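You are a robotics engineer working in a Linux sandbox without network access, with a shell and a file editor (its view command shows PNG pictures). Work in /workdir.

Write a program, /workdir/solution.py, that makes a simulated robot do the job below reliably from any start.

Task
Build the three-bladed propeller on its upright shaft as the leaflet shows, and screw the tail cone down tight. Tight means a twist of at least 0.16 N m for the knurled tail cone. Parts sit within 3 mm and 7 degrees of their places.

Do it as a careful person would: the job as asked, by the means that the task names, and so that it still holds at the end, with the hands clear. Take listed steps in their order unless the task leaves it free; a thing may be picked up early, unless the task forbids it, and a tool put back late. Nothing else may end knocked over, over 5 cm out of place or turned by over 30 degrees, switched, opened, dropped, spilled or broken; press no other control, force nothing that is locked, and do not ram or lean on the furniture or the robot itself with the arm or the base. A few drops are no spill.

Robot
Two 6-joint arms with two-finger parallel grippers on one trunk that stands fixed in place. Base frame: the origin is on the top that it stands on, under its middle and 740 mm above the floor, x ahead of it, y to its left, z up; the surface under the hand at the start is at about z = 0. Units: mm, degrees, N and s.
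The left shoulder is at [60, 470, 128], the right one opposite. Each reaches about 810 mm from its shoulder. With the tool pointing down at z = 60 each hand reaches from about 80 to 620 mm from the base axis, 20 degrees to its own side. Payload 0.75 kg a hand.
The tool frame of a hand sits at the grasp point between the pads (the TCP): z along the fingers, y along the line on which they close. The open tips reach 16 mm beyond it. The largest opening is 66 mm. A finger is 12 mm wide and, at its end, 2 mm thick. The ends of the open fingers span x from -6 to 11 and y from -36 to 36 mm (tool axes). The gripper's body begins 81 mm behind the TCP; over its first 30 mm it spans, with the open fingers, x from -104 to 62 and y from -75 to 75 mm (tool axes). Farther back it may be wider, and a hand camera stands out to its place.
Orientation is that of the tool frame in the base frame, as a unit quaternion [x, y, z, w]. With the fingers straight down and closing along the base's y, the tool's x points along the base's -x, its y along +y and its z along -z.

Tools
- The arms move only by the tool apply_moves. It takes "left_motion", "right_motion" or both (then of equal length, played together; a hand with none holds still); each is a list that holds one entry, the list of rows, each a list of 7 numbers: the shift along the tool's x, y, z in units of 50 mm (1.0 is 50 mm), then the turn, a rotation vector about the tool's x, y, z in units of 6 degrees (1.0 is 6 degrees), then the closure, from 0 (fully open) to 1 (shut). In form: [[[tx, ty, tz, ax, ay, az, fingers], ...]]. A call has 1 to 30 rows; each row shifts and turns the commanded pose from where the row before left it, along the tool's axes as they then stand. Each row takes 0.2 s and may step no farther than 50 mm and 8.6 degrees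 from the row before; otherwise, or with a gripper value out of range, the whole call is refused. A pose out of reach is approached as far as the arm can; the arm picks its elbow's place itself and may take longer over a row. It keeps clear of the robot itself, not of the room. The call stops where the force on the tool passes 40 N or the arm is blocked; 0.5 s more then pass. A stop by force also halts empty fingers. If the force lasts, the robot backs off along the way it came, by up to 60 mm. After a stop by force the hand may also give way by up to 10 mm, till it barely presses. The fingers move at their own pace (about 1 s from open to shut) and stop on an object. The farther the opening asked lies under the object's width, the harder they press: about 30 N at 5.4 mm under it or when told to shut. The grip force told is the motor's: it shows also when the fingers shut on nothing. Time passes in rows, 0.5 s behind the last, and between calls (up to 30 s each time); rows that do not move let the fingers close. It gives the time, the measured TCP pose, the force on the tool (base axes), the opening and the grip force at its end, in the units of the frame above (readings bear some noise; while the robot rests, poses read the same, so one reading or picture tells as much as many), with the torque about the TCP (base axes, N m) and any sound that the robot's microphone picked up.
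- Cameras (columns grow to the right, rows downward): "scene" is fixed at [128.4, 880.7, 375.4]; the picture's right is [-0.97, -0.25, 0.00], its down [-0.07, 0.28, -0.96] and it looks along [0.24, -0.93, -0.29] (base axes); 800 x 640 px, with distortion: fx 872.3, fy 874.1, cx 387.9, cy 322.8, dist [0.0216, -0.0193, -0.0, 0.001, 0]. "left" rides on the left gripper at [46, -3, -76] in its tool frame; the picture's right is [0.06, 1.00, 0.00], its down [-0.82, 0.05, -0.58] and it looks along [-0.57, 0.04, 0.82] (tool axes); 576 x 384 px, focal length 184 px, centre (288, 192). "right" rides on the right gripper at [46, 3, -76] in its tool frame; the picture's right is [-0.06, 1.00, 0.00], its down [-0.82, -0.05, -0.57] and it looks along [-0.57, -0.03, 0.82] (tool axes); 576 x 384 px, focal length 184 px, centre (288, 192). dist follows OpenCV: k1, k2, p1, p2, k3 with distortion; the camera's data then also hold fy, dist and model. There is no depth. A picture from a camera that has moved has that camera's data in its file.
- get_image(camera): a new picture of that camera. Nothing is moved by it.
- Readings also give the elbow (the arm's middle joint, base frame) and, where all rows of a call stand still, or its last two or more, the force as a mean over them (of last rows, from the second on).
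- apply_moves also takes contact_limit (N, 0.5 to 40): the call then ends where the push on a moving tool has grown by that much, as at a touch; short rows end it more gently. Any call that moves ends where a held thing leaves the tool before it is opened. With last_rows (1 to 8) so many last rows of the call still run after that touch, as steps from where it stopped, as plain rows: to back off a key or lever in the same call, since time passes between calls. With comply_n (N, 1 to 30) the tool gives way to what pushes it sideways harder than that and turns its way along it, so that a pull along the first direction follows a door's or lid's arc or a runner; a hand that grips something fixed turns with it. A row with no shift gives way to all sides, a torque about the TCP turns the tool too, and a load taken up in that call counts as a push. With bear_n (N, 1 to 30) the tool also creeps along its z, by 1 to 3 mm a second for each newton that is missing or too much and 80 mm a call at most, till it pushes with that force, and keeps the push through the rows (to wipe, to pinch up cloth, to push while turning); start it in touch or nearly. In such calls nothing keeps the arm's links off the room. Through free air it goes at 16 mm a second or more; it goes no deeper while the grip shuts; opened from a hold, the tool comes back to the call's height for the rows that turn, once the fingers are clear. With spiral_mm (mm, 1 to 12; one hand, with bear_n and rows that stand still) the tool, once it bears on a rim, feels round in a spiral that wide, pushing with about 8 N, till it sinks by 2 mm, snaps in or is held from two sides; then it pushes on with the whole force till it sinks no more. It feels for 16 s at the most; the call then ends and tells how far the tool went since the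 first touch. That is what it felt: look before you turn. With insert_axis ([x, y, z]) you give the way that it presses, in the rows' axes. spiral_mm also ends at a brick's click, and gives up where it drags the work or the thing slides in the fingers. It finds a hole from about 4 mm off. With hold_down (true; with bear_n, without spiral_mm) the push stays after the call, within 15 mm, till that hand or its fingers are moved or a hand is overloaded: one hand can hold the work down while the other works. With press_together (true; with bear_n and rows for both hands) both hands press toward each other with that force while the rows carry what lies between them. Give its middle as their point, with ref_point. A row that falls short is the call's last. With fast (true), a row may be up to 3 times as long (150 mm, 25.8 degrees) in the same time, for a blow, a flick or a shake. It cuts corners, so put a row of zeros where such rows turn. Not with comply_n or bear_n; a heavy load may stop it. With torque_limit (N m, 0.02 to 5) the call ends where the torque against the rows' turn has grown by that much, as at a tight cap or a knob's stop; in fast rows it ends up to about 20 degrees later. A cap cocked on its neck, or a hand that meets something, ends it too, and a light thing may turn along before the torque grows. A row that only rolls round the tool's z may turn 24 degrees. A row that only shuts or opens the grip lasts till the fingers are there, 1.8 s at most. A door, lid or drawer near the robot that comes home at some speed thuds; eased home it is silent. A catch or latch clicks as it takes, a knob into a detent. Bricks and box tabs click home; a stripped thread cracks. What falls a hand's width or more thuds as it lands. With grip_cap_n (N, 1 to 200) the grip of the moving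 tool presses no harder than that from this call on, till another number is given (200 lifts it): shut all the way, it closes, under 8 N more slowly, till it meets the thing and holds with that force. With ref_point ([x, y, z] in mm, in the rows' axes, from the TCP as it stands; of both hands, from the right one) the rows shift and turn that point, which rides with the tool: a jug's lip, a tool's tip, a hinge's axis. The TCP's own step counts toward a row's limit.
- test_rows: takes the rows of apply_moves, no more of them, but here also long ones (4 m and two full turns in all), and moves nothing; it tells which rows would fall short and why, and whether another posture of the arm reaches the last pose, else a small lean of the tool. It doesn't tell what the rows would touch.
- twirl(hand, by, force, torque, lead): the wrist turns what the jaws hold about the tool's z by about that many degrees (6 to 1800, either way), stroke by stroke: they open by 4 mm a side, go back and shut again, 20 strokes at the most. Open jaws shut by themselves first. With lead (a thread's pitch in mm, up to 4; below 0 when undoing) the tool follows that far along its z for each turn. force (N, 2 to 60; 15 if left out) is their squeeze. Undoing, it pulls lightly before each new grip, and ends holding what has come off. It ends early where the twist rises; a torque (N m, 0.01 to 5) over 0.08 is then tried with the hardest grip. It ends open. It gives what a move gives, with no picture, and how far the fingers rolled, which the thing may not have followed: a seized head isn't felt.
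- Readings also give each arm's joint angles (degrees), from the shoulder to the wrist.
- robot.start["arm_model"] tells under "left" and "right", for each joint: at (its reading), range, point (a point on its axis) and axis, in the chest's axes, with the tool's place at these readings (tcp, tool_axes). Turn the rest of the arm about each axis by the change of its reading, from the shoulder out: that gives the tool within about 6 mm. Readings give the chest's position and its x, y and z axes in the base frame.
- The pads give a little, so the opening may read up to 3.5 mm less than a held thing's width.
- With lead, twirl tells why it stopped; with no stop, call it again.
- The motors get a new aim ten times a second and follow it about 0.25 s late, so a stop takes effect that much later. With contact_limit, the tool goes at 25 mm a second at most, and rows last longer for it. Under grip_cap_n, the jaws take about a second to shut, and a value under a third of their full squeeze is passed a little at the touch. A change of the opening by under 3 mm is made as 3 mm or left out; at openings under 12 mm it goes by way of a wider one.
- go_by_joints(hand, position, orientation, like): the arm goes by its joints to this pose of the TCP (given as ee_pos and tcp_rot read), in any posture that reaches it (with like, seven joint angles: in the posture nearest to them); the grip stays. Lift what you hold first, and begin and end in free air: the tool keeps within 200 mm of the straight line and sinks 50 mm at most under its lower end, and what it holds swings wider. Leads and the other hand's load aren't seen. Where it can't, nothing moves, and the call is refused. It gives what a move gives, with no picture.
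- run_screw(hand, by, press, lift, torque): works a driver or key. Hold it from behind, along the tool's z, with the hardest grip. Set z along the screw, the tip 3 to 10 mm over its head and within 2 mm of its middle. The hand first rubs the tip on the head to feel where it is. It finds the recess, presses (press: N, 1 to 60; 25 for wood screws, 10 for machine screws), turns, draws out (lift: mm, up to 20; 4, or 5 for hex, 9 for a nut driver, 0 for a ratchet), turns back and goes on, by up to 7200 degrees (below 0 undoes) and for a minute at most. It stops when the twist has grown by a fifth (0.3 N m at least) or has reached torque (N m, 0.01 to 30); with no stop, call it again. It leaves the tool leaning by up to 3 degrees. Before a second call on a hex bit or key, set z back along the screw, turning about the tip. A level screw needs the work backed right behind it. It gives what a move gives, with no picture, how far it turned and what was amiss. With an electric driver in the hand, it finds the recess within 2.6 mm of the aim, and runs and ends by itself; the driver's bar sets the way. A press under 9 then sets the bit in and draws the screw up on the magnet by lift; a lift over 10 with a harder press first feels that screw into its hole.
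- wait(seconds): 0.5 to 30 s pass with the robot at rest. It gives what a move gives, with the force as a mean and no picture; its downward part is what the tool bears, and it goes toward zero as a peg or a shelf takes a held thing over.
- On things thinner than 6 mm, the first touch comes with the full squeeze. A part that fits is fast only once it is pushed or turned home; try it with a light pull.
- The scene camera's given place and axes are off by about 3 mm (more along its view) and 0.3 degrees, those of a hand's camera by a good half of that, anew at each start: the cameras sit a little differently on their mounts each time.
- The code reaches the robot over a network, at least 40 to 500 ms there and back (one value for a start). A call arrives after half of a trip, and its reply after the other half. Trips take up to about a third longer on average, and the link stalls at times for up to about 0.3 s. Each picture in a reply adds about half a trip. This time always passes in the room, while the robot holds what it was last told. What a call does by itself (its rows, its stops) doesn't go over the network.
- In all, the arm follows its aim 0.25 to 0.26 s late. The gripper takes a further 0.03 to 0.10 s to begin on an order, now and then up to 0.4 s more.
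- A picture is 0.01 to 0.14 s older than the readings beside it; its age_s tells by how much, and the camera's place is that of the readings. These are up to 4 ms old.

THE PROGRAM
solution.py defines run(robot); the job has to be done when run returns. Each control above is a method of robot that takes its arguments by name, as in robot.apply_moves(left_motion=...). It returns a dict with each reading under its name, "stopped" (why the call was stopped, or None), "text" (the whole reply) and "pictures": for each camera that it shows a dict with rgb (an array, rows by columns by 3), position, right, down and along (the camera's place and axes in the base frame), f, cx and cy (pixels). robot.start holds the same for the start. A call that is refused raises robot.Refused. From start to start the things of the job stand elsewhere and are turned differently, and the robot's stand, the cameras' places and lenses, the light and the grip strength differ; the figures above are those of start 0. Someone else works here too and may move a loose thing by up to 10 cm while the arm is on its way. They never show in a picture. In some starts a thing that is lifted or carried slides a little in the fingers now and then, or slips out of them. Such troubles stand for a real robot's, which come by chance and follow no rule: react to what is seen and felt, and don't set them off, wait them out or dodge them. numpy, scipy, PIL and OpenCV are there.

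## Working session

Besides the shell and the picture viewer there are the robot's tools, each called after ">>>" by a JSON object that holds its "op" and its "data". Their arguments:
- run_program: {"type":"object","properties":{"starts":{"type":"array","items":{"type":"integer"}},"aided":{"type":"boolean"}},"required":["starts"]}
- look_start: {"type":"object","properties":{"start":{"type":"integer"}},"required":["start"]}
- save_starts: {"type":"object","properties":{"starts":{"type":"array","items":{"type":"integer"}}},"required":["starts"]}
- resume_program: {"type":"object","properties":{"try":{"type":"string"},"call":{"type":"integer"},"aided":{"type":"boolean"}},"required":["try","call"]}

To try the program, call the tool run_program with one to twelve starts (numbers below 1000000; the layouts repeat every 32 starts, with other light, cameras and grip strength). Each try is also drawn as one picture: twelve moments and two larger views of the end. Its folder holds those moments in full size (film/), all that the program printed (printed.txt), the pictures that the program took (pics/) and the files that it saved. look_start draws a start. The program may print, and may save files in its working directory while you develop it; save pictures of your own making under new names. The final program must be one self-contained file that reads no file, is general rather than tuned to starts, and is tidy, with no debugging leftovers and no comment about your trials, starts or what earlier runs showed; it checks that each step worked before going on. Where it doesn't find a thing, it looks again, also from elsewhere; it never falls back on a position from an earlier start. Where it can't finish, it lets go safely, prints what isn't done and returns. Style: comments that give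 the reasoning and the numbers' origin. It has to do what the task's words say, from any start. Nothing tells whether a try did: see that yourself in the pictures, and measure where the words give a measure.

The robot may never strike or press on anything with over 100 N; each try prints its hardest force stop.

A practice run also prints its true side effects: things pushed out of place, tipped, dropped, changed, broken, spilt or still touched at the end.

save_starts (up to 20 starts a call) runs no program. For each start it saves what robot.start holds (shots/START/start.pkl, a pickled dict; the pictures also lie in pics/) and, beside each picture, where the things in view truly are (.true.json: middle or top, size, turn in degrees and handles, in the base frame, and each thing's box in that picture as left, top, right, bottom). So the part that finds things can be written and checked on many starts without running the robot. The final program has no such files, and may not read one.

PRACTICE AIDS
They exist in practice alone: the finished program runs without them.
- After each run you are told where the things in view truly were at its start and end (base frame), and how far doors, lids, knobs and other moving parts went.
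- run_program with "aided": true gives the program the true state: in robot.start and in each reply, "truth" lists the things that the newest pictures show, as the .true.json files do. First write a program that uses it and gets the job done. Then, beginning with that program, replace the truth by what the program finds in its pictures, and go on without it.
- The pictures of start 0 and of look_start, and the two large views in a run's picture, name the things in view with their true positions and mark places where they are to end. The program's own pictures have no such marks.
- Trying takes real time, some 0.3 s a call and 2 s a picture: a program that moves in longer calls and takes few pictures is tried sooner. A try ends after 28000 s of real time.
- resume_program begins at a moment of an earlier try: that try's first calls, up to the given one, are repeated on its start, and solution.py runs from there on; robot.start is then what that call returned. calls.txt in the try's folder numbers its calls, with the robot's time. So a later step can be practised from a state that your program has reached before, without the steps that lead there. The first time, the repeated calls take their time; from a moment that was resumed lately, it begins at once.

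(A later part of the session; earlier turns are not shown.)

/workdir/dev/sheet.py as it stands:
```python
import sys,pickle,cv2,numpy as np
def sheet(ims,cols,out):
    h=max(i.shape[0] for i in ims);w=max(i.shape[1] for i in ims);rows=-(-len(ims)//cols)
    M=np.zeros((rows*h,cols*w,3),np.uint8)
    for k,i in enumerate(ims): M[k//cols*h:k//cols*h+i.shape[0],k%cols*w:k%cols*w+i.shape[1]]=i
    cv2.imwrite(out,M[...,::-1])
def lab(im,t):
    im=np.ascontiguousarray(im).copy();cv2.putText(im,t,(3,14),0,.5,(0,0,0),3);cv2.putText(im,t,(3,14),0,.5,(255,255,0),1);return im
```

```bash
cd /workdir && cat src/b_vision.py src/d_plan.py
```

```text
# ------------------------------------------------------------------------------ vision

def camera_pose(picture):
    axes = np.array([picture['right'], picture['down'], picture['along']], float).T
    return frame(Rotation.from_matrix(axes).as_matrix(), picture['position'])


def sample(image, at):
    """The image at an (n, 2) or (n, m, 2) array of pixel positions; 0 outside it."""
    at = np.asarray(at, np.float32)
    values = cv2.remap(image, at.reshape(len(at), -1, 2), None, cv2.INTER_LINEAR)
    return values.reshape(at.shape[:-1] + image.shape[2:])


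class View:
    """A hand camera's picture with its pose, its edges and its colour classes."""

    def __init__(self, picture, pose, gain):
        self.pose = pose
        self.focal = picture['f']
        self.centre = np.array([picture['cx'], picture['cy']]) - .5
        self.raw = picture['rgb'][:330]  # lower rows show only the gripper
        image = cv2.GaussianBlur(self.raw * np.float32(gain), (0, 0), .7)
        red, green, blue = cv2.split(image)
        self.light = image.mean(2)
        self.level = cv2.GaussianBlur(self.light, (0, 0), 3) + 30
        # Brass on wood differs more in colour than in brightness.
        channels = cv2.merge([.6 * self.light, red - blue, 1.5 * (red - green)])
        self.dx = cv2.Sobel(channels, -1, 1, 0) / 8
        self.dy = cv2.Sobel(channels, -1, 0, 1) / 8
        self.redness = np.log((red + 8) / (green + 8))
        self.blueness = np.log((blue + 8) / (green + 8))
        self.free = np.pad(np.ones(np.subtract(self.light.shape, 6), np.uint8), 3)
        self._classes = {}

    def colour(self, name):
        """How surely each pixel has this colour, from 0 to 1.

        With the wood balanced to (redness, blueness) = (0.17, -0.3), brass is near
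        (0.33, -0.73), the table (-0.16, -0.13), and steel and paper (0.04, -0.06).
        """
        if name not in self._classes:
            r, b, light, get = self.redness, self.blueness, self.light, self.colour
            self._classes[name] = np.float32({
                'blue': lambda: ramp(b - r, .3, .6),
                'green': lambda: (ramp(r, 0, -.08) * ramp(b, .12, .03) * ramp(light, 25, 45)
                                  * (self.raw[..., 0] < 240)),  # red is cut off in bright wood
                'wood': lambda: ramp(r, .02, .1),
                'black': lambda: ramp(light, 105, 75) * ramp(abs(b - r), .6, .4),
                'brass': lambda: ramp(b, -.38, -.5) * ramp(b + r, -.12, -.25),
                'red': lambda: ramp(r, .4, .6) * ramp(b + r, .1, .3),
                'steel': lambda: (ramp(b, -.2, -.12) * ramp(r, -.07, -.02) * ramp(r, .2, .12)
                                  * ramp(b - r, .15, .05) * ramp(light, 60, 85)),
                'glare': lambda: ramp(self.raw[..., 1].astype(float), 225, 245),
                'not blue': lambda: 1 - get('blue'),
                'not black': lambda: 1 - get('black'),
            }[name]())
        return self._classes[name]

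    def evidence(self, kind):
        """Per pixel, from -1 (not a part of this kind) to 1; glare and holes say nothing."""
        own = self.colour(COLOURS[kind])
        against = (1 - self.colour('glare')) * ramp(self.light, 25, 50)
        if COLOURS[kind] == 'steel':  # it mirrors the wood and the table
            against = against * (.3 + .7 * np.maximum(self.colour('brass'), self.colour('blue')))
        elif COLOURS[kind] == 'brass':  # sheen and dowels look grey
            against = against * (1 - self.colour('steel'))
        return np.float32((own - (1 - own) * against) * self.free)

    def grain(self):
        """Per pixel, the edges' direction as cosine and sine of twice its angle."""
        xx, yy, xy = ((a * b).sum(2) for a, b in ((self.dx, self.dx), (self.dy, self.dy),
                                                  (self.dx, self.dy)))
        scale = self.free / (xx + yy + (.025 * self.level) ** 2)
        return cv2.GaussianBlur(cv2.merge([(yy - xx) * scale, -2 * xy * scale]), (0, 0), 1.2)

    @property
    def eye(self):
        return self.pose[:3, 3]

    def depth(self, points):
        return (points - self.eye) @ self.pose[:3, 2]

    def project(self, points):
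        local = (points - self.eye) @ self.pose[:3, :3]
        return self.centre + self.focal * local[..., :2] / np.maximum(local[..., 2:], 1)

    def on_level(self, pixels, z):
        """Where the pixels' rays meet the level z."""
        flat = (np.asarray(pixels, float) - self.centre) / self.focal
        rays = flat @ self.pose[:3, :2].T + self.pose[:3, 2]
        return self.eye + rays * (z - self.eye[2]) / np.minimum(rays[..., 2:], -1e-3)

    def shows(self, points):
        return (sample(self.free, self.project(points)) > 0) & (self.depth(points) > 15)

    def silhouette(self, solids, pose, corner=(0, 0), size=None):
        mask = np.zeros(size or self.free.shape, np.uint8)
        for solid in solids:
            points = carry(pose, solid)
            if self.depth(points).min() > 1:
                pixels = np.int32((self.project(points) - corner) * 8)
                cv2.fillConvexPoly(mask, cv2.convexHull(pixels), 1, shift=3)
        return mask

    def cover(self, solids, pose, margin=2):
        """Leaves the pixels behind these solids out of all further matching."""
        kernel = np.ones((2 * margin + 1,) * 2, np.uint8)
        self.free = self.free & (1 - cv2.dilate(self.silhouette(solids, pose), kernel))


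class Target:
    """A shape that is expected in a view. sides names the colours inside and outside
    its outline, where only the outline is to be matched; blockers may hide it."""

    def __init__(self, view, shape, pose, sides=None, blockers=()):
        self.view, self.shape, self.pose, self.sides = view, shape, pose, sides
        self.blockers = blockers

    def probe(self, pose, reach):
        """Looks across each edge sample, reach pixels to either side, for picture edges."""
        view, shape = self.view, self.shape
        index = shape.edges(carry(invert(pose), view.eye), self.sides is not None)
        points = carry(pose, shape.point[index])
        shown = view.shows(points) if len(index) else np.zeros(0, bool)
        for other, other_pose in self.blockers:
            back = invert(other_pose)
            shown[shown] = ~other.hides(carry(back, points[shown]), carry(back, view.eye))
        if not shown.any():
            return None
        index, points = index[shown], points[shown]
        local, pixels = carry(invert(view.pose), points), view.project(points)
        along = view.project(points + .1 * shape.tangent[index] @ pose[:3, :3].T) - pixels
        span = length(along) + 1e-9
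        along /= span[:, None]
        across = along[:, ::-1] * (-1, 1)
        # pull: pixels across the edge for each mm that the sample moves.
        pull = np.c_[across, -(across * local[:, :2]).sum(1) / local[:, 2]]
        pull = pull * view.focal / local[:, 2:] @ view.pose[:3, :3].T
        outward = (shape.face_a[index] + shape.face_b[index]) @ pose[:3, :3].T
        sign = np.where((pull * outward).sum(1) < 0, -1, 1)[:, None]
        across, along, pull = (across * sign)[:, None], along[:, None], pull * sign
        steps = np.arange(-reach - .5, reach + .6, .5)
        line = pixels[:, None] + steps[:, None] * across
        level = sample(view.level, pixels)[:, None]
        dx, dy = sample(view.dx, line), sample(view.dy, line)
        slope = length(dx * across[..., :1] + dy * across[..., 1:]) / level
        askew = length(dx * along[..., :1] + dy * along[..., 1:]) / level
        before, peak, after = slope[:, :-2], slope[:, 1:-1], slope[:, 2:]
        crest = (peak >= before) & (peak > after)
        bend = np.minimum(before - 2 * peak + after, -1e-9)
        offset = steps[1:-1] + np.where(crest, .25 * (before - after) / bend, 0)
        # A step of 2.5 % a pixel is about what grain and shading give by themselves.
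        s = np.maximum(peak - 1.5 * askew[:, 1:-1], 0)
        strength = crest * s * s / (s * s + .025 ** 2) * (.5 + np.minimum(s, .3) / .3)
        for name, side in zip(self.sides or (), (-2, 2)):
            strength = strength * sample(view.colour(name), line[:, 1:-1] + side * across)
        weight = shape.weight[index] * np.minimum(1, 10 * span * local[:, 2] / view.focal)
        return points, pull, weight, offset, strength


def fit(targets, about, prior, blurs=(4, 2.5, 1.5, 1, .7)):
    """Finds the one step about a point that lays all targets on the pictures' edges.

    Each edge sample is drawn to the picture edges near it, within a blur (pixels) that
    narrows in turn. prior is the step's covariance. Returns the step, the share of the
    edges that found a match, and the information that the pictures gave.
    """
    step, stiffness = np.zeros(6), np.linalg.inv(prior)
    for blur in blurs:
        probes = [t.probe(nudge(t.pose, step, about), np.ceil(2.2 * blur)) for t in targets]
        if not any(probes):
            return step, 0., np.zeros((6, 6))
        points, pull, weight, offset, strength = map(np.concatenate,
                                                     zip(*filter(None, probes)))
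        jacobian = np.c_[pull, np.cross(points - about - step[:3], pull) * DEG]
        change = np.zeros(6)
        for _ in range(4):
            miss = offset - (jacobian @ change)[:, None]
            match = strength * np.exp(-miss * miss / (2 * blur * blur))
            total = match.sum(1)
            found = weight * total / (total + .15)
            weighted = jacobian.T * found / (2 * blur) ** 2
            information = weighted @ jacobian
            force = weighted @ ((match * miss).sum(1) / (total + 1e-9))
            change += np.linalg.solve(information + stiffness,
                                      force - stiffness @ (step + change))
        turned = Rotation.from_rotvec(change[3:] * DEG) * Rotation.from_rotvec(step[3:] * DEG)
        step = np.r_[step[:3] + change[:3], turned.as_rotvec() / DEG]
    return step, found.sum() / weight.sum(), information


def refine(views, kind, pose, prior, blurs=(4, 2.5, 1.5, 1, .7), blockers=()):
    """A part's pose after fitting it to the views, and the share of its edges matched."""
    shape = SHAPES[kind]
    about = carry(pose, shape.middle)
    targets = [Target(view, shape, pose, blockers=blockers) for view in views]
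    step, share, _ = fit(targets, about, prior, blurs)
    return nudge(pose, step, about), share


def overlap(views, kind, pose):
    """How well the part's silhouette agrees with the colours in and just around it."""
    agree = total = 1e-9
    for view in views:
        inside = view.silhouette(SHAPES[kind].solids, pose) & view.free
        if inside.any():
            width = int(np.sqrt(inside.sum()) / 5) + 1
            around = cv2.dilate(inside, np.ones((2 * width + 1,) * 2, np.uint8)) > inside
            evidence = view.evidence(kind)
            agree += evidence[inside > 0].sum() - np.maximum(evidence[around], 0).sum()
            total += inside.sum()
    return agree / total if total > 1 else 0.


# The tilts in which the turned parts come to rest, free or leaning on an edge, each with
# the lead in score that it needs to be believed.
HALF_TILTS = {0: 0, 22: 0, 158: .15, 180: .1}
TILTS = {'bearing': {0: 0, 28: 0, 103: 0, 180: .05}, 'washer': {0: 0, 22: 0},
         'dowelled half': HALF_TILTS, 'toothed half': HALF_TILTS,
         'cone': {0: 0, 90: .05, 107: 0}}
# Scores under these mean that the part is not there; an empty place gives less than 0.
CONVINCING = {kind: .55 for kind in SHAPES} | {'cone': .3}
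UP = np.array([0, 0, 1.])


def attitudes(kind):
    """Families of rough ways in which a part may lie, some 15 to 30 degrees apart."""
    if kind == 'vane':
        return [turn(2, np.arange(0, 360, 15)) @ turn(1, pitch) @ turn(0, roll)
                for pitch, roll in ((9, -16), (5, 5), (0, -48), (22, -10), (-15, -25),
                                    (0, 55), (0, 95))]
    return [turn(2, np.arange(0, 360, 15 if 45 < tilt < 135 else 30 if tilt % 180 else 360))
            @ turn(1, tilt) for tilt in TILTS[kind]]


def merit(views, kind, pose, share, let_down):
    """A pose's score: near 1 for a brass part that is there, 0.5 to 0.9 for the cone."""
    tilt = angle_between(pose[:3, 2], UP)
    oddity = min((lead + .15 * ramp(abs(tilt - usual), 5, 25)
                  for usual, lead in TILTS.get(kind, {}).items()), default=0)
    afloat = abs(pose[2, 3] - let_down(kind, pose)[2, 3])
    return share + .5 * overlap(views, kind, pose) - oddity - .2 * ramp(afloat, 2, 12)


def stencil(view, shape, pose, centre, half):
    """The shape's silhouette and the direction of its edges, to be laid over a view's
    evidence and grain. An edge counts as much as a strip of colour 9 mm wide."""
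    image = np.zeros((2 * half + 1, 2 * half + 1, 3), np.float32)
    image[..., 0] = view.silhouette(shape.solids, pose, centre - half, image.shape[:2])
    index = shape.edges(carry(invert(pose), view.eye), False)
    pixels = view.project(carry(pose, shape.point[index]))
    along = view.project(carry(pose, shape.point[index] + shape.tangent[index])) - pixels
    twice = 2 * np.arctan2(along[:, 1], along[:, 0])
    weight = 9 * shape.weight[index] * length(along) * view.focal / view.depth(pose[:3, 3])
    x, y = np.int32(pixels - centre + half + .5).clip(0, 2 * half).T
    np.add.at(image[..., 1:], (y, x), weight[:, None] * np.c_[np.cos(twice), np.sin(twice)])
    return image


def recognise(views, kind, spot, let_down, reach=22):
    """The best score and pose for a part of this kind within reach of a spot.

    Stencils of all attitudes are slid over the first view, and let_down rests each pose
    on what lies under it. The best few are then fitted to the edges in all views.
    """
    shape, view = SHAPES[kind], views[0]
    scale = view.focal / view.depth(spot)
    half = int(1.5 * scale * length(shape.hull - shape.middle).max()) + 2
    slack = int(reach * scale)
    centre = view.project(spot).round()
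    scene = np.pad(np.dstack([view.evidence(kind), view.grain()]), ((400,), (400,), (0,)))
    scene = cv2.getRectSubPix(scene, (2 * (half + slack) + 1,) * 2, tuple(centre + 400))

    def guess(attitude):
        pose = let_down(kind, shift(*spot - carry(attitude, shape.middle)) @ attitude)
        middle = carry(pose, shape.middle)
        match = cv2.matchTemplate(scene, stencil(view, shape, pose, view.project(middle), half),
                                  cv2.TM_CCORR)
        _, score, _, at = cv2.minMaxLoc(match)
        for _ in range(2):
            step = view.on_level(centre + at - slack, middle[2]) - middle
            pose = let_down(kind, shift(*step) @ pose)
            middle = carry(pose, shape.middle)
        return score, pose

    def fitted(pose, blurs):
        prior = spread(4, 4, 1.5, 5, 5, 12) if kind == 'cone' else spread(4, 4, 3, 12, 12, 12)
        pose, share = refine(views, kind, pose, prior, blurs)
< truncated lines 290-292 >
...# The cone's outline is too faint for its stencil alone to tell which way it points.
    each, in_all = (12, 24) if kind == 'cone' else (3, 9)
    guesses = [g for family in attitudes(kind) for g in top_few(each, map(guess, family))]
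    results = []
    for _, pose in top_few(3, (fitted(pose, (3, 2, 1.3)) for _, pose in top_few(in_all, guesses))):
        if 'half' in kind:  # a silhouette doesn't tell where the channels point
            pose = best_of(fitted(pose @ turn(2, spin), (2, 1.3)) for spin in range(0, 120, 15))[1]
        results.append(fitted(pose, (2, 1.3, 1, .7)))
    return best_of(results)


def find_in_hand(view, kind, anchor, grip_point, up, pressed, blockers):
    """The pose of a pinched part in tool axes, the share of its edges matched, and the
    anchor for the next time. Fits start from that, lest their small errors add up.

    Between the pads the part can slide along x and z and pivot about y. All of that is
    tried against the picture's grain; the anchor moves only for a clearly better match.
    A part that has just been pressed down on something can only have slid up.
    """
    shape, grain = SHAPES[kind], view.grain()
    pads = carry(anchor, grip_point)
    slides = np.stack(np.mgrid[-8:8.1:.8, :1, -8:12.1:1.], -1).reshape(-1, 3)
    guesses = []
    for pivot in range(-60, 61, 6):
        turned = nudge(anchor, np.array([0, 0, 0, 0, pivot, 0.]), pads)
        index = shape.edges(carry(invert(turned), view.eye), False)
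        points = carry(turned, shape.point[index])
        along = (view.project(carry(turned, shape.point[index] + shape.tangent[index]))
                 - view.project(points))
        twice = 2 * np.arctan2(along[:, 1], along[:, 0])
        weight = shape.weight[index] * length(along)
        found = sample(grain, view.project(points + slides[:, None]))
        scores = (found * np.c_[np.cos(twice), np.sin(twice)]).sum(-1) @ weight / weight.sum()
        guesses.append((scores.max(), shift(*slides[scores.argmax()]) @ turned))
    # Only the part's apparent size tells its distance from the camera, and sheen or brass
    # behind it can put that off by several mm. It helps that weight and pushes act vertically.
    prior = spread(.5, .4, .5, 2, 2.5, 2)
    prior[:3, :3] += np.outer(up * (1, 0, 1), up * (1, 0, 1)) * 1.2 ** 2
    results = []
    for guess in [anchor] + [guess for _, guess in top_few(6, guesses)]:
        pose, share = refine([view], kind, guess, prior, (2.5, 1.5, 1, .7), blockers)
        step = gap(anchor, pose, grip_point)
        doubt = (.03 + .05 * ramp(length(step[:3]), 2, 8) + .2 * ramp(length(step[3:]), 5, 40)
                 + .1 * ramp(length(np.cross(step[:3], up)), 1, 4)
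                 + .5 * pressed * ramp(step[:3] @ up, -1, -3))
        score = share + .3 * overlap([view], kind, pose)
        if guess is anchor:
            results.append((score, pose, share, anchor))
        elif carry(pose, grip_point)[2] < TIP + 6:  # farther out the pads would have lost it
            results.append((score - doubt, pose, share,
                            nudge(anchor, step * (1, 0, 1, 0, 1, 0), pads)))
    return best_of(results)[1:]


# ---------------------------------------------------------------------------- planning

class Grips:
    """The ways to hold one kind of part, as tool poses in its axes.

    The fingertips reach one of the depths beyond the point at height z on the part's
    axis; the shallower ones hold less well. The hand spins about that axis, tilts about
    the closing line and may come from another side. half is half the width held. A part
    that the pads straighten as they shut can be approached askew by one of the slants.
    """

    def __init__(self, half, z, depths, spins, tilts, symmetries, sides=(0,), slants=(0,),
                 axis=TIP_MIDDLE):
        ways = list(itertools.product(depths, spins, tilts, sides))
        self.half, self.point, self.symmetries = half, (0, 0, z), symmetries
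        self.poses = np.array([shift(z=z) @ turn(0, side) @ turn(2, spin) @ turn(1, tilt) @ DOWN
                               @ shift(-TIP_MIDDLE if tilt else -axis, 0, depth - TIP)
                               for depth, spin, tilt, side in ways])
        self.costs = np.array([.8 * (depths[0] - depth) for depth, *_ in ways])
        self.approaches = np.concatenate([symmetries @ turn(0, slant) for slant in slants])
        self.approach_costs = np.repeat((np.array(slants) / 11) ** 2, len(symmetries))


ROUND, THIRDS = turn(2, np.arange(0, 360, 10)), turn(2, (0, 120, 240))
GRIPS = {
    'bearing': Grips(10.9, 18, (7, 3), (0,), range(-110, 111, 10), ROUND),
    'washer': Grips(16, 2, (6.5, 4, 1.5), (0,), range(-40, 41, 10), ROUND),
    'dowelled half': Grips(26, 7, (4.5,), range(0, 120, 10), range(-30, 31, 10), THIRDS),
    # Deeper fingers would land on the hub beside the root. From the side, the root can
    # only be taken to a better place.
    'vane': Grips(8, 0, (1.4, -2.2), (0, 180), range(-30, 31, 10), turn(0, (0, 180)),
                  sides=(0, 90), slants=(0, -12, 12, -24, 24)),
    # The fingers have to come down between the blades.
    'toothed half': Grips(26, 10, (6,), (2, 62), range(-30, 31, 10), THIRDS),
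    # The cone is screwed on about the tool's z, so its axis has to lie there.
    'cone': Grips(16, 8.5, (6, 2.5), (0,), range(-130, 131, 10), ROUND, axis=.5),
}
GRIPS['vane'].costs += GRIPS['vane'].poses[:, 0, 0] > 0  # the blade would hide the hub
# How parts rest on a flat top when they don't stand.
LYING = {'vane': turn(1, 9) @ turn(0, -16), 'bearing': turn(1, 103), 'cone': turn(1, 106)}
SPARE, NARROW = 6.5, 3  # the gap between an open finger and the part; where room is short
BACK_OFF = 45  # the hand pauses this far before a part, which its camera then sees well
DETOUR = 5  # the cost of setting a part down and taking it anew


def tightness(room):
    """The cost of having only this much room (mm) around the hand. The soft arm gives way
    to what it brushes, so that is left as a last resort."""
    return np.where(room > -2, 6 * ramp(room, 8, 1) ** 2 + 24 * ramp(room, 1, -2), np.inf)


def opening(bench, kind, pose, points):
    """The cost of getting the fingers round a part between these points, and the gap
    that they should leave on either side of it."""
    options = []
    for spare, cost in ((SPARE, 0), (NARROW, 2)):
        if not options or options[0][0] > cost:
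            room = bench.elbowroom(pose, GRIPS[kind].half + spare, points)
            options.append((cost + tightness(room), spare))
    return min(options)


def rate(bench, arm, part, places, grips=None, rise=0, extras=0, seated=False):
    """For each grip, the least cost of holding the part at one of the places, and that
    place. rise is how far the part has to come down to it; without, it is picked there."""
    ways = GRIPS[part.kind]
    grips = ways.poses if grips is None else grips
    poses = places[None] @ grips[:, None]
    lean = angle_between(poses[..., :3, 2], -UP)
    costs = np.where(lean < 62, (lean / 33) ** 2 + extras, np.inf)
    some = poses[np.isfinite(costs)]
    joints = arm.joints_at(some)
    away = arm.joints_at(shift(z=rise) @ some if rise else some @ shift(z=-BACK_OFF))
    strain = np.maximum(bench.strain(arm, joints), bench.strain(arm, away))
    strain[abs(joints - away).max(-1) > 40] = np.inf  # the wrist would flip on the way
    winding = abs(joints[:, 5] - arm.joints[5]) / 400  # tips the scales between equals
    costs[np.isfinite(costs)] += (strain + winding
                                  + tightness(bench.headroom(some, ways.half + SPARE)))
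    points = bench.obstacles(but=[part, *(bench.stack if seated else ())])
    points = points[length(points - places[0, :3, 3]) < 260]
    best, chosen = np.full(len(grips), np.inf), np.zeros(len(grips), int)
    for i, row in enumerate(costs):
        for j in np.argsort(row):
            if row[j] >= best[i]:
                break
            cost = row[j] + opening(bench, part.kind, poses[i, j], points)[0]
            if cost < best[i]:
                best[i], chosen[i] = cost, j
    return best, places[chosen]


def rate_seats(bench, arm, part, seats, grips=None):
    ways = GRIPS[part.kind]
    places = np.concatenate([seat @ ways.symmetries for seat in seats])
    rise = SHAFT_TOP + 12 - seats[0][2, 3]
    costs, places = rate(bench, arm, part, places, grips, rise, seated=True)
    if part.kind == 'cone':
        grips = ways.poses if grips is None else grips
        costs[angle_between(grips[:, :3, 2], -UP) > 9] = np.inf
    return costs, places


def rate_rest(bench, arm, part, rest, grips=None):
    """Rates setting the part down at a resting pose. Let go within 25 degrees of
    upright, the cone and the bearing right themselves: they topple only beyond 48. A
    vane that is let go on the edge of its blade falls flat."""
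    symmetries = GRIPS[part.kind].symmetries
    axis, leans = 1, (0,)
    if part.kind in ('cone', 'bearing') and rest[2, 2] > .99:
        leans = (0, -8, 8, -16, 16, -24, 24)
    elif part.kind == 'vane':
        axis, leans = 0, (0, -20, 20, -40)
    places = np.concatenate([shift(z=16 * abs(np.sin(lean * DEG))) @ rest @ symmetries
                             @ turn(axis, lean) for lean in leans])
    extras = np.repeat((np.array(leans) / 14) ** 2, len(symmetries))
    return rate(bench, arm, part, places, grips, 40, extras)


def free_spots(bench, part):
    """Two free spots that both arms reach, and one that is handy for each arm. Near the
    block they are best, as the camera finds its landmarks there."""
    grid = np.stack(np.mgrid[110:480:10, -300:301:10, 0:1], -1).reshape(-1, 3).astype(float)
    radius = 50 if part.kind == 'vane' else 32
    under = bench.ground(grid[:, None] + lathe([(radius, 0)], 12))
    room = np.minimum(KDTree(bench.obstacles([part], rims=False)[:, :2]).query(grid[:, :2])[0],
                      bench.before_leaflet(grid) - 60) - radius
    room[(np.ptp(under, axis=1) > 0) | (under[:, 0] > BOARD_TOP) | (room < 4)
         | (abs(grid[:, 1] - bench.board[1, 3]) > BOARD_Y[1])] = -np.inf
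    reaches = [length((grid - at)[:, :2]) for at in SHOULDERS.values()]
    shared = np.maximum(np.max(reaches, 0) - 520, 0)
    remote = np.maximum(length(grid - bench.block[:3, 3]) - 140, 0)
    spots = []
    for stretch in (shared, shared, *(abs(reach - 430) for reach in reaches)):
        worth = np.minimum(room, 35) - stretch / 3 - remote / 4
        if np.isfinite(worth.max()):
            spots.append(grid[worth.argmax()])
            room[length(grid - spots[-1]) < 60] = -np.inf
    if not spots:
        raise Trouble(f'there is no room to set the {part.kind} down')
    return spots


def resting_places(bench, part, attitudes=None):
    """Poses in which the part can be left; by default those in which it lies still."""
    if attitudes is None:
        attitudes = [np.eye(4)] * (part.kind != 'vane')
        if 'half' in part.kind:
            attitudes = turn(2, (0, 30, 60, 90))
        elif part.kind in LYING:
            attitudes += [turn(2, heading) @ LYING[part.kind] for heading in range(0, 360, 30)]
    return [bench.let_down(part.kind, shift(*spot - carry(A, part.shape.middle)) @ A)
            for spot in free_spots(bench, part) for A in attitudes]


class Plan:
    """An arm takes a part with a grip, which is the tool's pose in the part's axes."""

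    def __init__(self, cost, arm, part, grip):
        self.cost, self.arm, self.part, self.grip = cost, arm, part, grip

    @property
    def goal(self):
        return self.part.pose @ self.grip


class Planner:
    """Finds the cheapest way of a part to a seat. Where no one grip does it all, the part
    is handed to the other arm, turned or stood up by way of one or two rests."""

    def __init__(self, bench, arms, part, seats):
        self.bench, self.arms, self.part, self.seats = bench, arms, part, seats
        self.ways = GRIPS[part.kind]
        self.seating = np.array([rate_seats(bench, arm, part, seats)[0] for arm in arms])

    def picking(self, pose):
        """Per arm and grip: the cost of picking the part up, and the tool's pose for it."""
        costs, places = zip(*(rate(self.bench, arm, self.part, pose @ self.ways.approaches,
                                   extras=self.ways.approach_costs) for arm in self.arms))
        return np.array(costs) + self.ways.costs, np.array(places) @ self.ways.poses

    def detours(self):
        """The rests, the cost from each on, and per rest, arm and grip the cost by way of it."""
        rests = resting_places(self.bench, self.part)
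        picks = np.array([self.picking(rest)[0] for rest in rests])
        puts = DETOUR + np.array([[rate_rest(self.bench, arm, self.part, rest)[0]
                                   for arm in self.arms] for rest in rests])
        onward = (picks + self.seating).min((1, 2))
        onward = np.minimum(onward, (picks + (puts + onward[:, None, None]).min(0)).min((1, 2)))
        return rests, onward, puts + onward[:, None, None]

    def pick(self, arms):
        """The best way for one of these arms to take the part from where it lies."""
        first, goals = self.picking(self.part.pose)
        first[[arm not in arms for arm in self.arms]] = np.inf
        for arm, goal in self.part.mishaps:  # a way like one that has failed costs more
            which = self.arms.index(arm)
            apart = length(goals[which, :, :3, 1:3] - goal[:3, 1:3]).sum(1)
            first[which] += 4 * np.exp(-(apart / .4) ** 2)
        totals = first + self.seating
        if totals.min() > DETOUR + 2 and np.isfinite(first.min()):
            totals = np.minimum(totals, first + self.detours[2].min(0))
        which, grip = np.unravel_index(totals.argmin(), totals.shape)
        return Plan(totals.min(), self.arms[which], self.part,
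                    invert(self.part.pose) @ goals[which, grip])

    def allowed_pick(self, arm):
        """The arm's best way that the robot allows, or None."""
        for _ in range(12):
            plan = self.pick([arm])
            if not np.isfinite(plan.cost):
                break
            if arm.allowed(plan.goal):
                return plan
        return None

    def rest(self, arm):
        """Where the arm should leave the part that it holds; None if it can seat it."""
        grip = invert(self.part.in_hand)[None]
        seating = rate_seats(self.bench, arm, self.part, self.seats, grip)[0][0]
        if seating < DETOUR + 4:
            return None
        rests, onward, _ = self.detours
        costs = DETOUR + np.minimum(onward, 100) + [
            rate_rest(self.bench, arm, self.part, rest, grip)[0][0] for rest in rests]
        if seating <= costs.min() + 3 and np.isfinite(seating):
            return None
        if not np.isfinite(costs.min()):
            raise Trouble(f'no way to set the {self.part.kind} down')
        return rests[costs.argmin()]
```

```bash
cd /workdir && awk -F'[][ ]' '$2>=340 && $2<=366' runs/039_start127/log.txt | cut -c1-200; ls runs/039_start127/v | awk -F'[_.]' '$1>=348 && $1<=362'; cat dev/vs.py
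```

```text
[340 582s] hub 0.8 -> -89.4
[340 582s] on_stack toothed half 0.55 [0.  0.  1.1 1.1 1.5 2.2]
[340 582s] stack [('toot', True)]
[340 582s] CHECKPOINT 340 cone
[341 582s] === PLAN cone left cost 12.9 at [403. 114.  31.] lean 57 grip 50
[349 582s] sight cone 0.61 [403.6 114.5  31.1] tilt 106.9 xhead 11.4 zhead -179
[350 582s] === PLAN cone left cost 12.8 at [404. 115.  31.] lean 57 grip 50
[357 636s] grip left 0 -> 15.3 31.1
[359 636s] TROUBLE the cone hangs askew in the fingers
[359 636s] RECOVER cone 0
[359 636s] CHECKPOINT 359 recover
[361 642s] PUT ASIDE
0349_look.jpg
0349_sight.jpg
0353_look.jpg
0356_look.jpg
0359_look.jpg
import sys,glob,cv2
from sheet import sheet
run=sys.argv[1];a,b=(int(sys.argv[2]),int(sys.argv[3])) if len(sys.argv)>3 else (0,9999)
pat=sys.argv[4] if len(sys.argv)>4 else ''
F=[f for f in sorted(glob.glob(f'/workdir/runs/{run}/v/*{pat}*.jpg')) if a<=int(f.split('/')[-1][:4])<=b]
if not pat: F=[f for f in F if not('look' in f and any(g!=f and g.split('/')[-1][:4]==f.split('/')[-1][:4] and 'gauge' in g for g in F))]
print(len(F));sheet([cv2.imread(f)[...,::-1] for f in F[:16]],4,'/workdir/pics/v.png')
```

```bash
cd /workdir && awk -F'[][ ]' '$2>=385 && $2<=420' runs/039_start132/log.txt | cut -c1-200; cat dev/exp.py | head -120
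```

```text
[386 588s] hub 0.2 -> -91.2
[386 588s] on_stack toothed half 0.56 [-0.1 -0.2  1.   1.2  0.4 -0.9]
[386 588s] stack [('toot', True)]
[386 588s] CHECKPOINT 386 cone
[388 588s] === PLAN cone right cost 15.5 at [ 376. -180.   32.] lean 28 grip 80
[394 588s] sight cone 0.82 [ 375.8 -179.9   30.3] tilt 103.1 xhead -93.0 zhead 91
[395 588s] === PLAN cone right cost 14.1 at [ 376. -180.   30.] lean 25 grip 80
[406 644s] grip right 0 -> 15.35 29.0
[408 644s] gauge 0.68 [11.1  0.4 11.3] [0. 0. 0.]
[408 644s] picked True lean 27 grip 81
[408 644s] set_down [ 140. -100.    0.] tilt 0.0 xhead 0.0 zhead 0
[411 644s] gauge 0.69 [12.3  0.1 10.4] [-0.   4.5 -0.7]
[411 644s] TROUBLE no way to set the cone down
[411 644s] RECOVER cone 0
[411 644s] CHECKPOINT 411 recover
[414 660s] PUT ASIDE
from harness import *
class Enough(Exception): pass
N=[0]
def count(j,k,n):
    N[0]+=1
    if N[0]>7: raise Enough()
before(Builder,'recover',count)
def torque_test(j):
    part=j.bench.stack[-1];part=[p for p in j.bench.stack if p.kind=='cone'][0]
    arm,seat=j.retake(part);j.take_hold(arm,part);arm.roll(arm.joints[5]);q0=arm.joints[5]
    for i in range(14):
        arm.send([arm.aim@turn(2,1)]*4)
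        log('TQ',i+1,f'lag {joints_for(arm.side,arm.aim)[5]-arm.joints[5]:.2f} moved {arm.joints[5]-q0:.2f} twist {arm.twist:.3f}',R.last['text'].split('time_s')[0],[l for l in R.last['text'].split('\n')[1:] if not l.startswith(('left','right','chest'))])
    j.let_go(arm,5)
def main(j,R):
    try:
        j.build();print('BUILT')
    except Trouble as t: print('GIVEN UP',t,j.remaining())
    except Enough: print('ENOUGH')
    j.stand_clear()
def main(j,R):
    try:
        if os.path.exists('/workdir/dev/recover_first') and R.base: j.recover(j.remaining()[0],int(open("/workdir/dev/recover_first").read() or 0))
        j.build();print('BUILT')
    except Trouble as t: print('GIVEN UP',t,j.remaining())
    except Enough: print('ENOUGH')
    j.stand_clear()
```

```bash
cd /workdir/dev && python3 vs.py 039_start127 349 400
```

```text
23
```

View /workdir/pics/v.png

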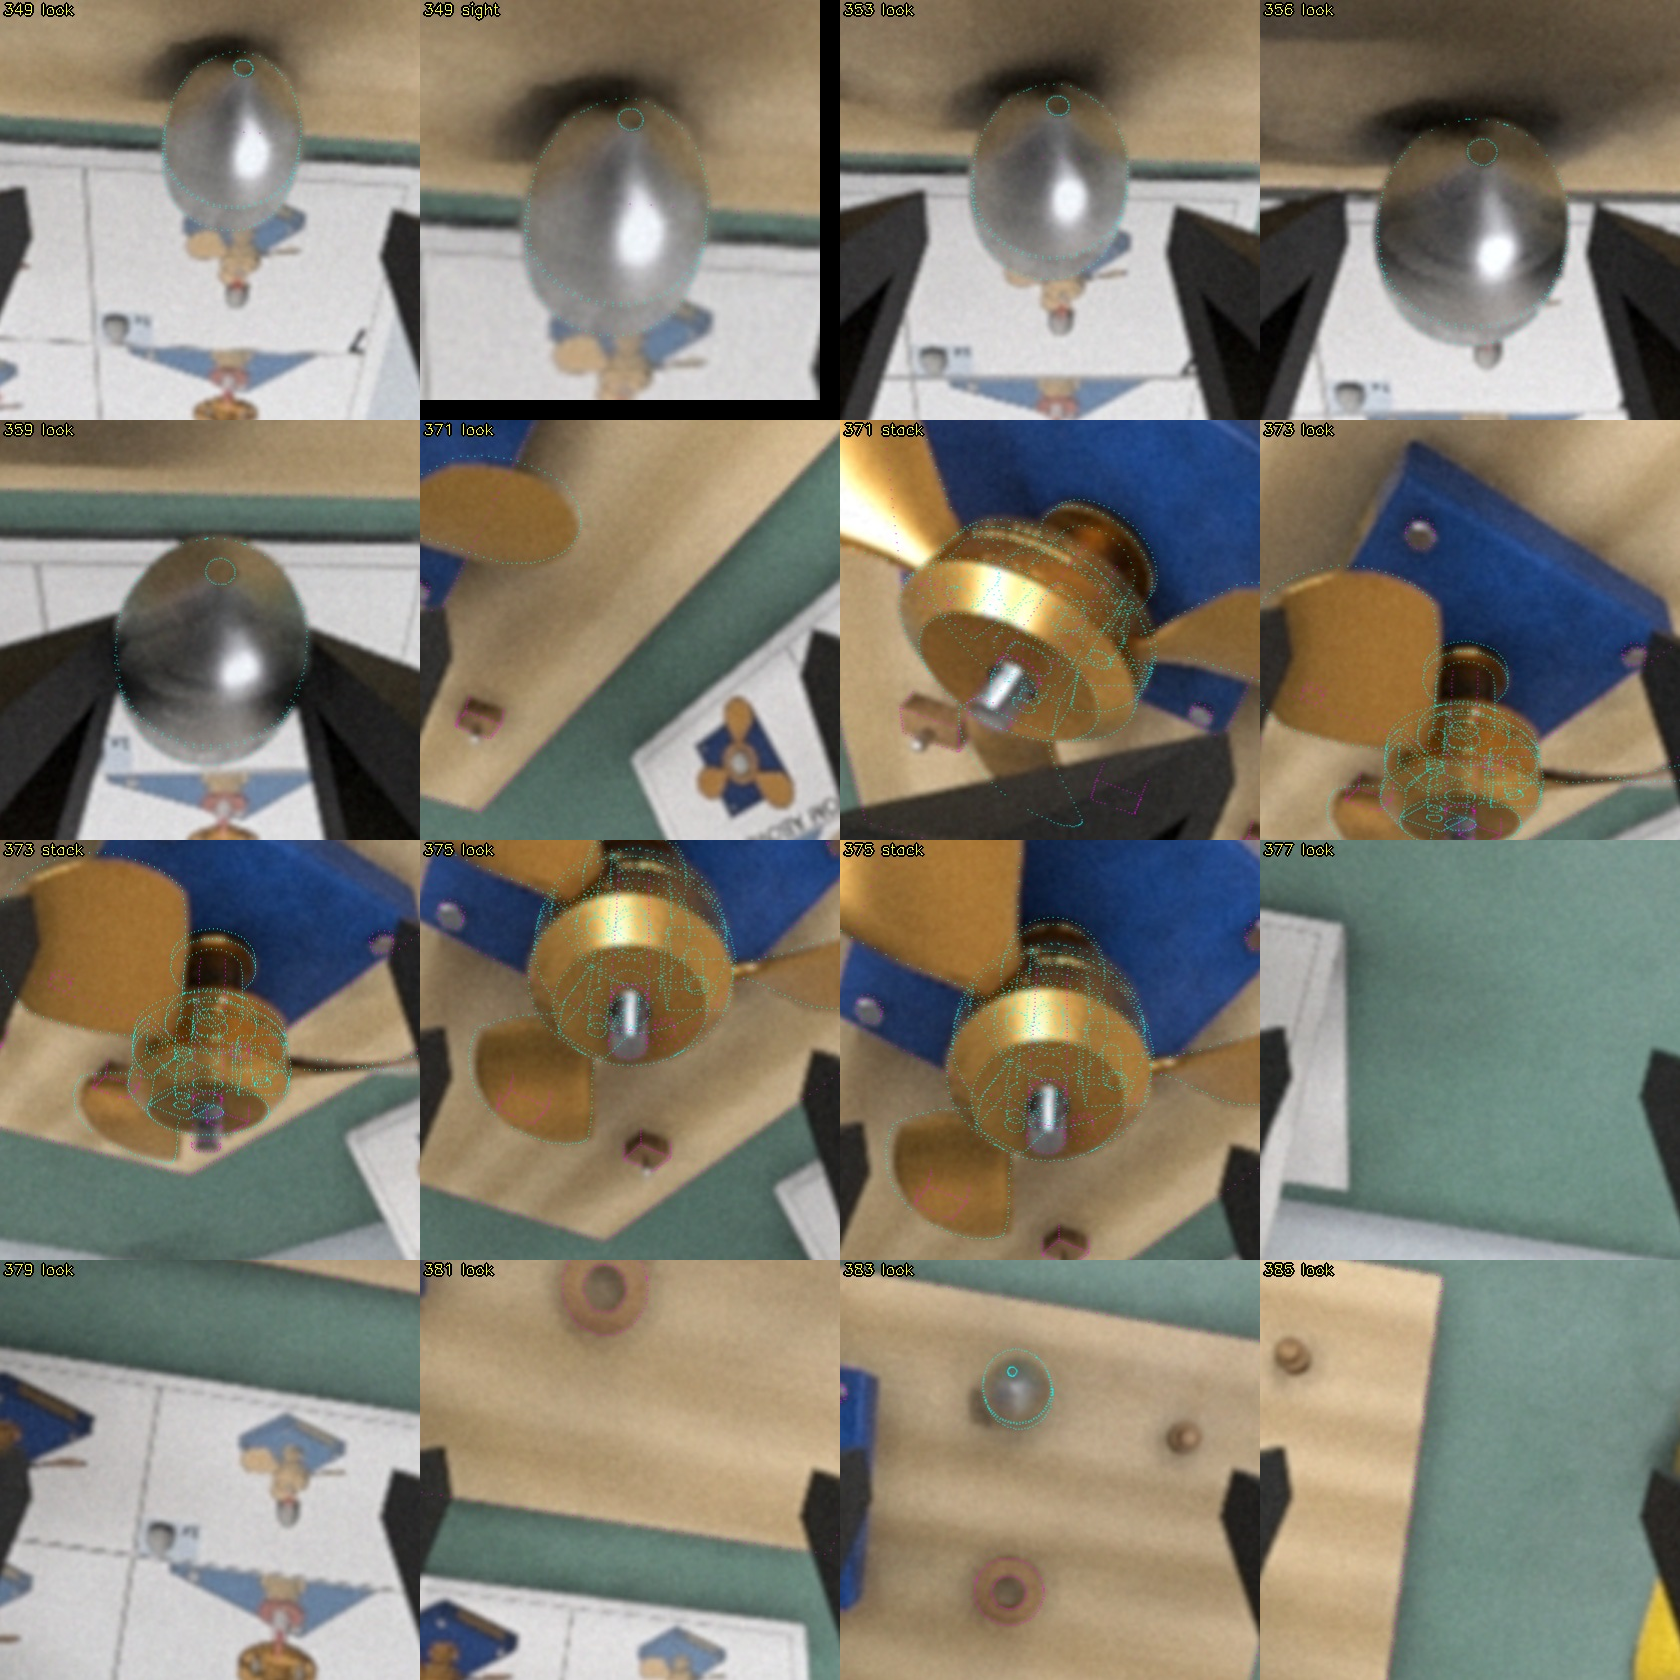

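```bash
cd /workdir && mkdir -p bak/c11a && cp src/*.py bak/c11a/ && sed -n 285,296p src/b_vision.py && sed -n 300,345p src/c_arm.py && cat dev/harness.py | head -150
```

```text
        return score, pose

    def fitted(pose, blurs):
        prior = spread(4, 4, 1.5, 5, 5, 12) if kind == 'cone' else spread(4, 4, 3, 12, 12, 12)
        pose, share = refine(views, kind, pose, prior, blurs)
        return merit(views, kind, pose, share, let_down), pose

    # The cone's outline is too faint for its stencil alone to tell which way it points.
    each, in_all = (12, 24) if kind == 'cone' else (3, 9)
    guesses = [g for family in attitudes(kind) for g in top_few(each, map(guess, family))]
    results = []
    for _, pose in top_few(3, (fitted(pose, (3, 2, 1.3)) for _, pose in top_few(in_all, guesses))):
    def wiggle(self):
        """Swings the fingertips round a small circle, twice. One degree is 3.5 mm, of
        which friction swallows half."""
        phase = np.linspace(0, 4 * np.pi, 21)
        swing = np.outer(np.sin(phase), np.eye(6)[3]) + np.outer(np.cos(phase), np.eye(6)[4])
        swing *= np.minimum(1, 2.5 * np.sin(phase / 4))[:, None]
        self.send(tool_pose(self.side, joints_for(self.side, self.aim) + swing))

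    def feel_for_hole(self):
        """Presses straight down and lets the robot's own spiral search for the bore."""
        self.play_rows(np.zeros((3, 6)), bear_n=5, spiral_mm=5,
                       insert_axis=(-self.pose[2, :3]).tolist())
        self.aim = self.read

    def roll(self, to, pace=23, **limits):
        """Turns the last joint alone toward this angle, at pace degrees a row, in one call.
        Returns whether it was stopped."""
        by = np.clip(to - joints_for(self.side, self.aim)[5], -30 * pace, 30 * pace)
        count = min(int(abs(by) / pace) + 1, 30)
        self.aim = self.aim @ turn(2, by)
        return bool(self.play_rows(np.tile((0, 0, 0, 0, 0, by / count), (count, 1)), **limits))

    def ease(self):
        """Takes the strain off, so that the hand doesn't spring away when it lets go."""
        self.send([tool_pose(self.side, self.joints + self.trim)])

    def grip(self, half):
        """Sets half the opening; 0 shuts with the full squeeze."""
        closure = float(np.clip(1 - half / WIDEST, 0, 1))
        if closure != self.closure:
            self.closure = closure
            self.send([self.aim] * 3)

    def picture(self):
        """A new picture; it also tells where the joints have crept to meanwhile."""
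        picture = self.robot.get_image(camera=self.side)['pictures'][self.side]
        self.read = shift(*-self.told_error) @ camera_pose(picture) @ invert(self.given_mount)
        return picture | {'read': self.read}

    def calibrate(self, pictures):
        """Finds the camera's true place, which is up to 2 mm off, from the open fingers,
        and a first colour balance from their nearly neutral black."""
        corners = np.concatenate([p['rgb'][335:380, columns].reshape(-1, 3) for p in pictures
                                  for columns in (slice(10, 60), slice(-60, -10))])
        black = np.median(corners, 0) + 1.
        self.gain = black[1] / black * np.exp([.02, 0, -.08])
import sys,os,json,pickle,time,traceback,glob
os.environ['OMP_NUM_THREADS']=os.environ['OPENBLAS_NUM_THREADS']='1'
from rec import *
import prog,dbg
from dbg import *
cv2.setNumThreads(1)
prog.Job=Job=Builder
R=None;J=None;PICS=[];LOG=None
def log(*a):
    R.t=R.last.get('time_s',R.__dict__.get('tt',0));R.tt=R.t
    print(f"[{R.base+R.n} {R.t:.0f}s]",*a,file=LOG)
def checkpoint(j,tag=''):
    r=j.arms[0].robot
    for a in j.arms:a.robot=None
    pickle.dump(j,open(f'ck_{R.base+R.n}.pkl','wb'))
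    for a in j.arms:a.robot=r
    log('CHECKPOINT',R.base+R.n,tag)
def shot(view,label,items=None,centre=None,h=70,z=3):
    j=J;arm=view.arm;tool=view.pose@invert(arm.mount)
    if items is None:
        items=[(s,j.bench.board if s in (BOARD,STANDS) else j.bench.block,(255,0,255)) for s in (BOARD,BLOCK,STEELWORK,STANDS)]+[(p.shape,p.pose if p.in_hand is None else tool@p.in_hand,(0,255,255)) for p in j.bench.parts if p.in_hand is None or p is arm.load]
    c=carry(tool,(3,0,24)) if centre is None else centre
    os.makedirs('v',exist_ok=True)
    cv2.imwrite(f'v/{view.n:04d}_{label}.jpg',lab(draw(view,items,z,(c,h)),f'{view.n} {label}')[...,::-1],[cv2.IMWRITE_JPEG_QUALITY,93])
def wrap(cls,name,after):
    f=getattr(cls,name);static=isinstance(cls.__dict__[name],staticmethod)
    def g(*a,**k):
        r=f(*a,**k);after(r,*a,**k);return r
    setattr(cls,name,staticmethod(g) if static else g)
def before(cls,name,fn):
    f=getattr(cls,name);static=isinstance(cls.__dict__[name],staticmethod)
    def g(*a,**k): fn(*a,**k);return f(*a,**k)
    setattr(cls,name,staticmethod(g) if static else g)
def aview(v,arm,p): v.arm=arm;v.n=R.base+R.n
wrap(Arm,'view',aview)
wrap(Arm,'locate',lambda r,arm,v,l:(not r or abs(arm.play).max()>.9) and log('locate',arm.side,r,'play',arm.play))
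wrap(Scout,'look',lambda v,j,arm:shot(v,'look'))
wrap(Scout,'sight',lambda r,j,p,vs:(log('sight',p.kind,f'{p.score:.2f}',desc(p.pose)),[shot(v,'sight',centre=p.middle,h=50,z=4) for v in vs]))
wrap(Builder,'in_place',lambda r,j,vs,p:r or log('NOT IN PLACE',p.kind))
wrap(Scout,'gauge',lambda v,j,arm,**k:(log('gauge',f'{arm.load.score:.2f}',arm.load.in_hand[:3,3].round(1),rotvec((arm.load.in_hand@invert(getattr(arm.load,'first',arm.load.in_hand)))[:3,:3]).round(1)),shot(v,'gauge'),arm.load.__dict__.setdefault('first',arm.load.in_hand)))
wrap(Scout,'take_stock',lambda r,j,vs:(log('stock board',j.bench.board[:2,3].round(),'leaflet',j.bench.leaflet),[log('   ',p.kind,f'{p.score:.2f}',desc(p.pose)) for p in j.bench.parts if not p.fitted]))
wrap(Handler,'let_go',lambda r,*a:[p.__dict__.pop('first',0) for p in J.bench.parts])
LAST=[None]
def amiss(r,arm,seat):
    if LAST[0]!=R.n: log('miss',r.round(1))
    LAST[0]=R.n
wrap(Builder,'miss',amiss)
wrap(Builder,'find_on_stack',lambda r,j,vs,kind,seat:log('on_stack',kind,f'{r[0]:.2f}',gap(seat,r[1]).round(1)))
wrap(Builder,'follow_hub',lambda r,j,*a:r and log(f'hub {r:.1f} -> {j.heading:.1f}'))
wrap(Builder,'find_cone',lambda r,j,arm,p:log(f'cone {r:.2f} score {p.score:.2f}',(p.pose-j.bench.block)[:2,3],'hand',(arm.pose-p.pose)[:3,3]))
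wrap(Builder,'check_stack',lambda r,j,vs,kind:(log('stack',[(p.kind[:4],bool(p.home)) for p in j.bench.stack if p.kind==kind]),[shot(v,'stack',centre=j.bench.block[:3,3]+(0,0,80),h=70) for v in vs]))
def pdesc(p):
    T=p.goal;return f"{p.part.kind} {p.arm.side} cost {p.cost:.1f} at {p.part.pose[:3,3].round()} lean {angle_between(T[:3,2],-UP):.0f} grip {angle_between(p.grip[:3,2],-UP):.0f}"
before(Handler,'set_down',lambda j,a,r:log('set_down',desc(r)))
before(Handler,'put_aside',lambda j,a:log('PUT ASIDE'))
wrap(Planner,'allowed_pick',lambda p,*a:log('=== PLAN',p and pdesc(p)))
wrap(Arm,'allowed',lambda r,arm,T:r or log('BARRED',arm.side,arm.barred[-1].round()))
wrap(Bench,'stray_area',lambda r,b,v:r>150 and log('stray',r))
wrap(Builder,'snug',lambda r,arm:log(f'snug {r:.3f} roll {arm.joints[5]:.1f}'))
wrap(Bench,'follow_board',lambda r,b,v:log('BOARD',desc(b.board)))
wrap(Handler,'pick',lambda r,j,_,p:log('picked',r,r and f'lean {angle_between(p.pose[:3,2],-UP):.0f} grip {angle_between(_.part.in_hand[:3,2],-UP):.0f}'))
before(Builder,'advance',lambda j,k:checkpoint(j,k))
before(Builder,'recover',lambda j,k,n:(log('RECOVER',k,n),checkpoint(j,'recover')))
before(Builder,'retake',lambda j,p:log('RETAKE',p.kind))
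before(Builder,'start_on',lambda j,a:log('start_on'))
before(Arm,'feel_for_hole',lambda a:log('SPIRAL'))
wrap(Arm,'play_rows',lambda r,arm,*a,**k:(r or R.last.get('sound') or 'heard' in R.last['text'] or 'microphone' in R.last['text']) and log('STOP',r,[l for l in R.last['text'].split('\n') if 'sound' in l or 'heard' in l or 'microphone' in l]))
wrap(Arm,'roll',lambda r,arm,to,*a,**k:k and log('roll',r,f'{arm.joints[5]:.1f} twist {arm.twist:.3f} F',R.last[arm.side+'_wrist_force']))
wrap(Arm,'settle',lambda r,arm,goal,point=(0,0,16),*a,**k:r or log('settle',r,gap(arm.pose,goal,point).round(1)))
wrap(Arm,'grip',lambda r,arm,half:half==0 and log('grip',arm.side,half,'->',arm.half,R.last[arm.side+'_grasp_force']))
wrap(Scout,'travel',lambda r,j,arm,q,*a,**k:(abs(arm.joints-q).max()>2.5) and log('travel',arm.side,arm.joints-q))
wrap(Bench,'move_block',lambda r,b,T:log('BLOCK',gap(b.board,T)[[0,1,5]].round(1)))
def tinit(self,*a): Exception.__init__(self,*a);log('TROUBLE',*a)
Trouble.__init__=tinit
def run(robot):
    global R,J,LOG
    R=Rec(robot);R.base=0;LOG=open('log.txt','w',buffering=1);t=time.time()
    import exp
    try:
        if 'scene' not in robot.start.get('pictures',{}):
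            run_,n=open('/workdir/dev/resume.txt').read().split();R.base=int(n)
            J=pickle.load(open(f'/workdir/runs/{run_}/ck_{n}.pkl','rb'))
            J.bench.__dict__.setdefault('block',J.bench.board)
            for a in J.arms:
                a.robot=R;a.__dict__.setdefault('told_error',np.zeros(3))
                if np.ndim(a.force)==0:a.force=np.zeros(3)
            for a in J.arms:
                if a.side+'_ee_pos' in robot.start: assert length(a.read[:3,3]-robot.start[a.side+'_ee_pos'])<8,('DIVERGED',a.read[:3,3],robot.start[a.side+'_ee_pos'])
        else: J=Builder(R);getattr(exp,'RAW',0) or J.first_survey()
        exp.main(J,R)
    except Exception: traceback.print_exc(file=LOG);traceback.print_exc(limit=-2,file=sys.stdout)
    log('wall',time.time()-t,'robot',R.wall,'cpu',time.process_time())
wrap(Builder,'lower',lambda r,j,arm,seat,h:r or log('LOWER FAILED',arm.load.kind,h))
def nspin(j,s):
    if sys._getframe(2).f_code.co_name=='check_stack' and s: log(f'ANCHOR {s:.1f}')
before(Builder,'note_spin',nspin)
```

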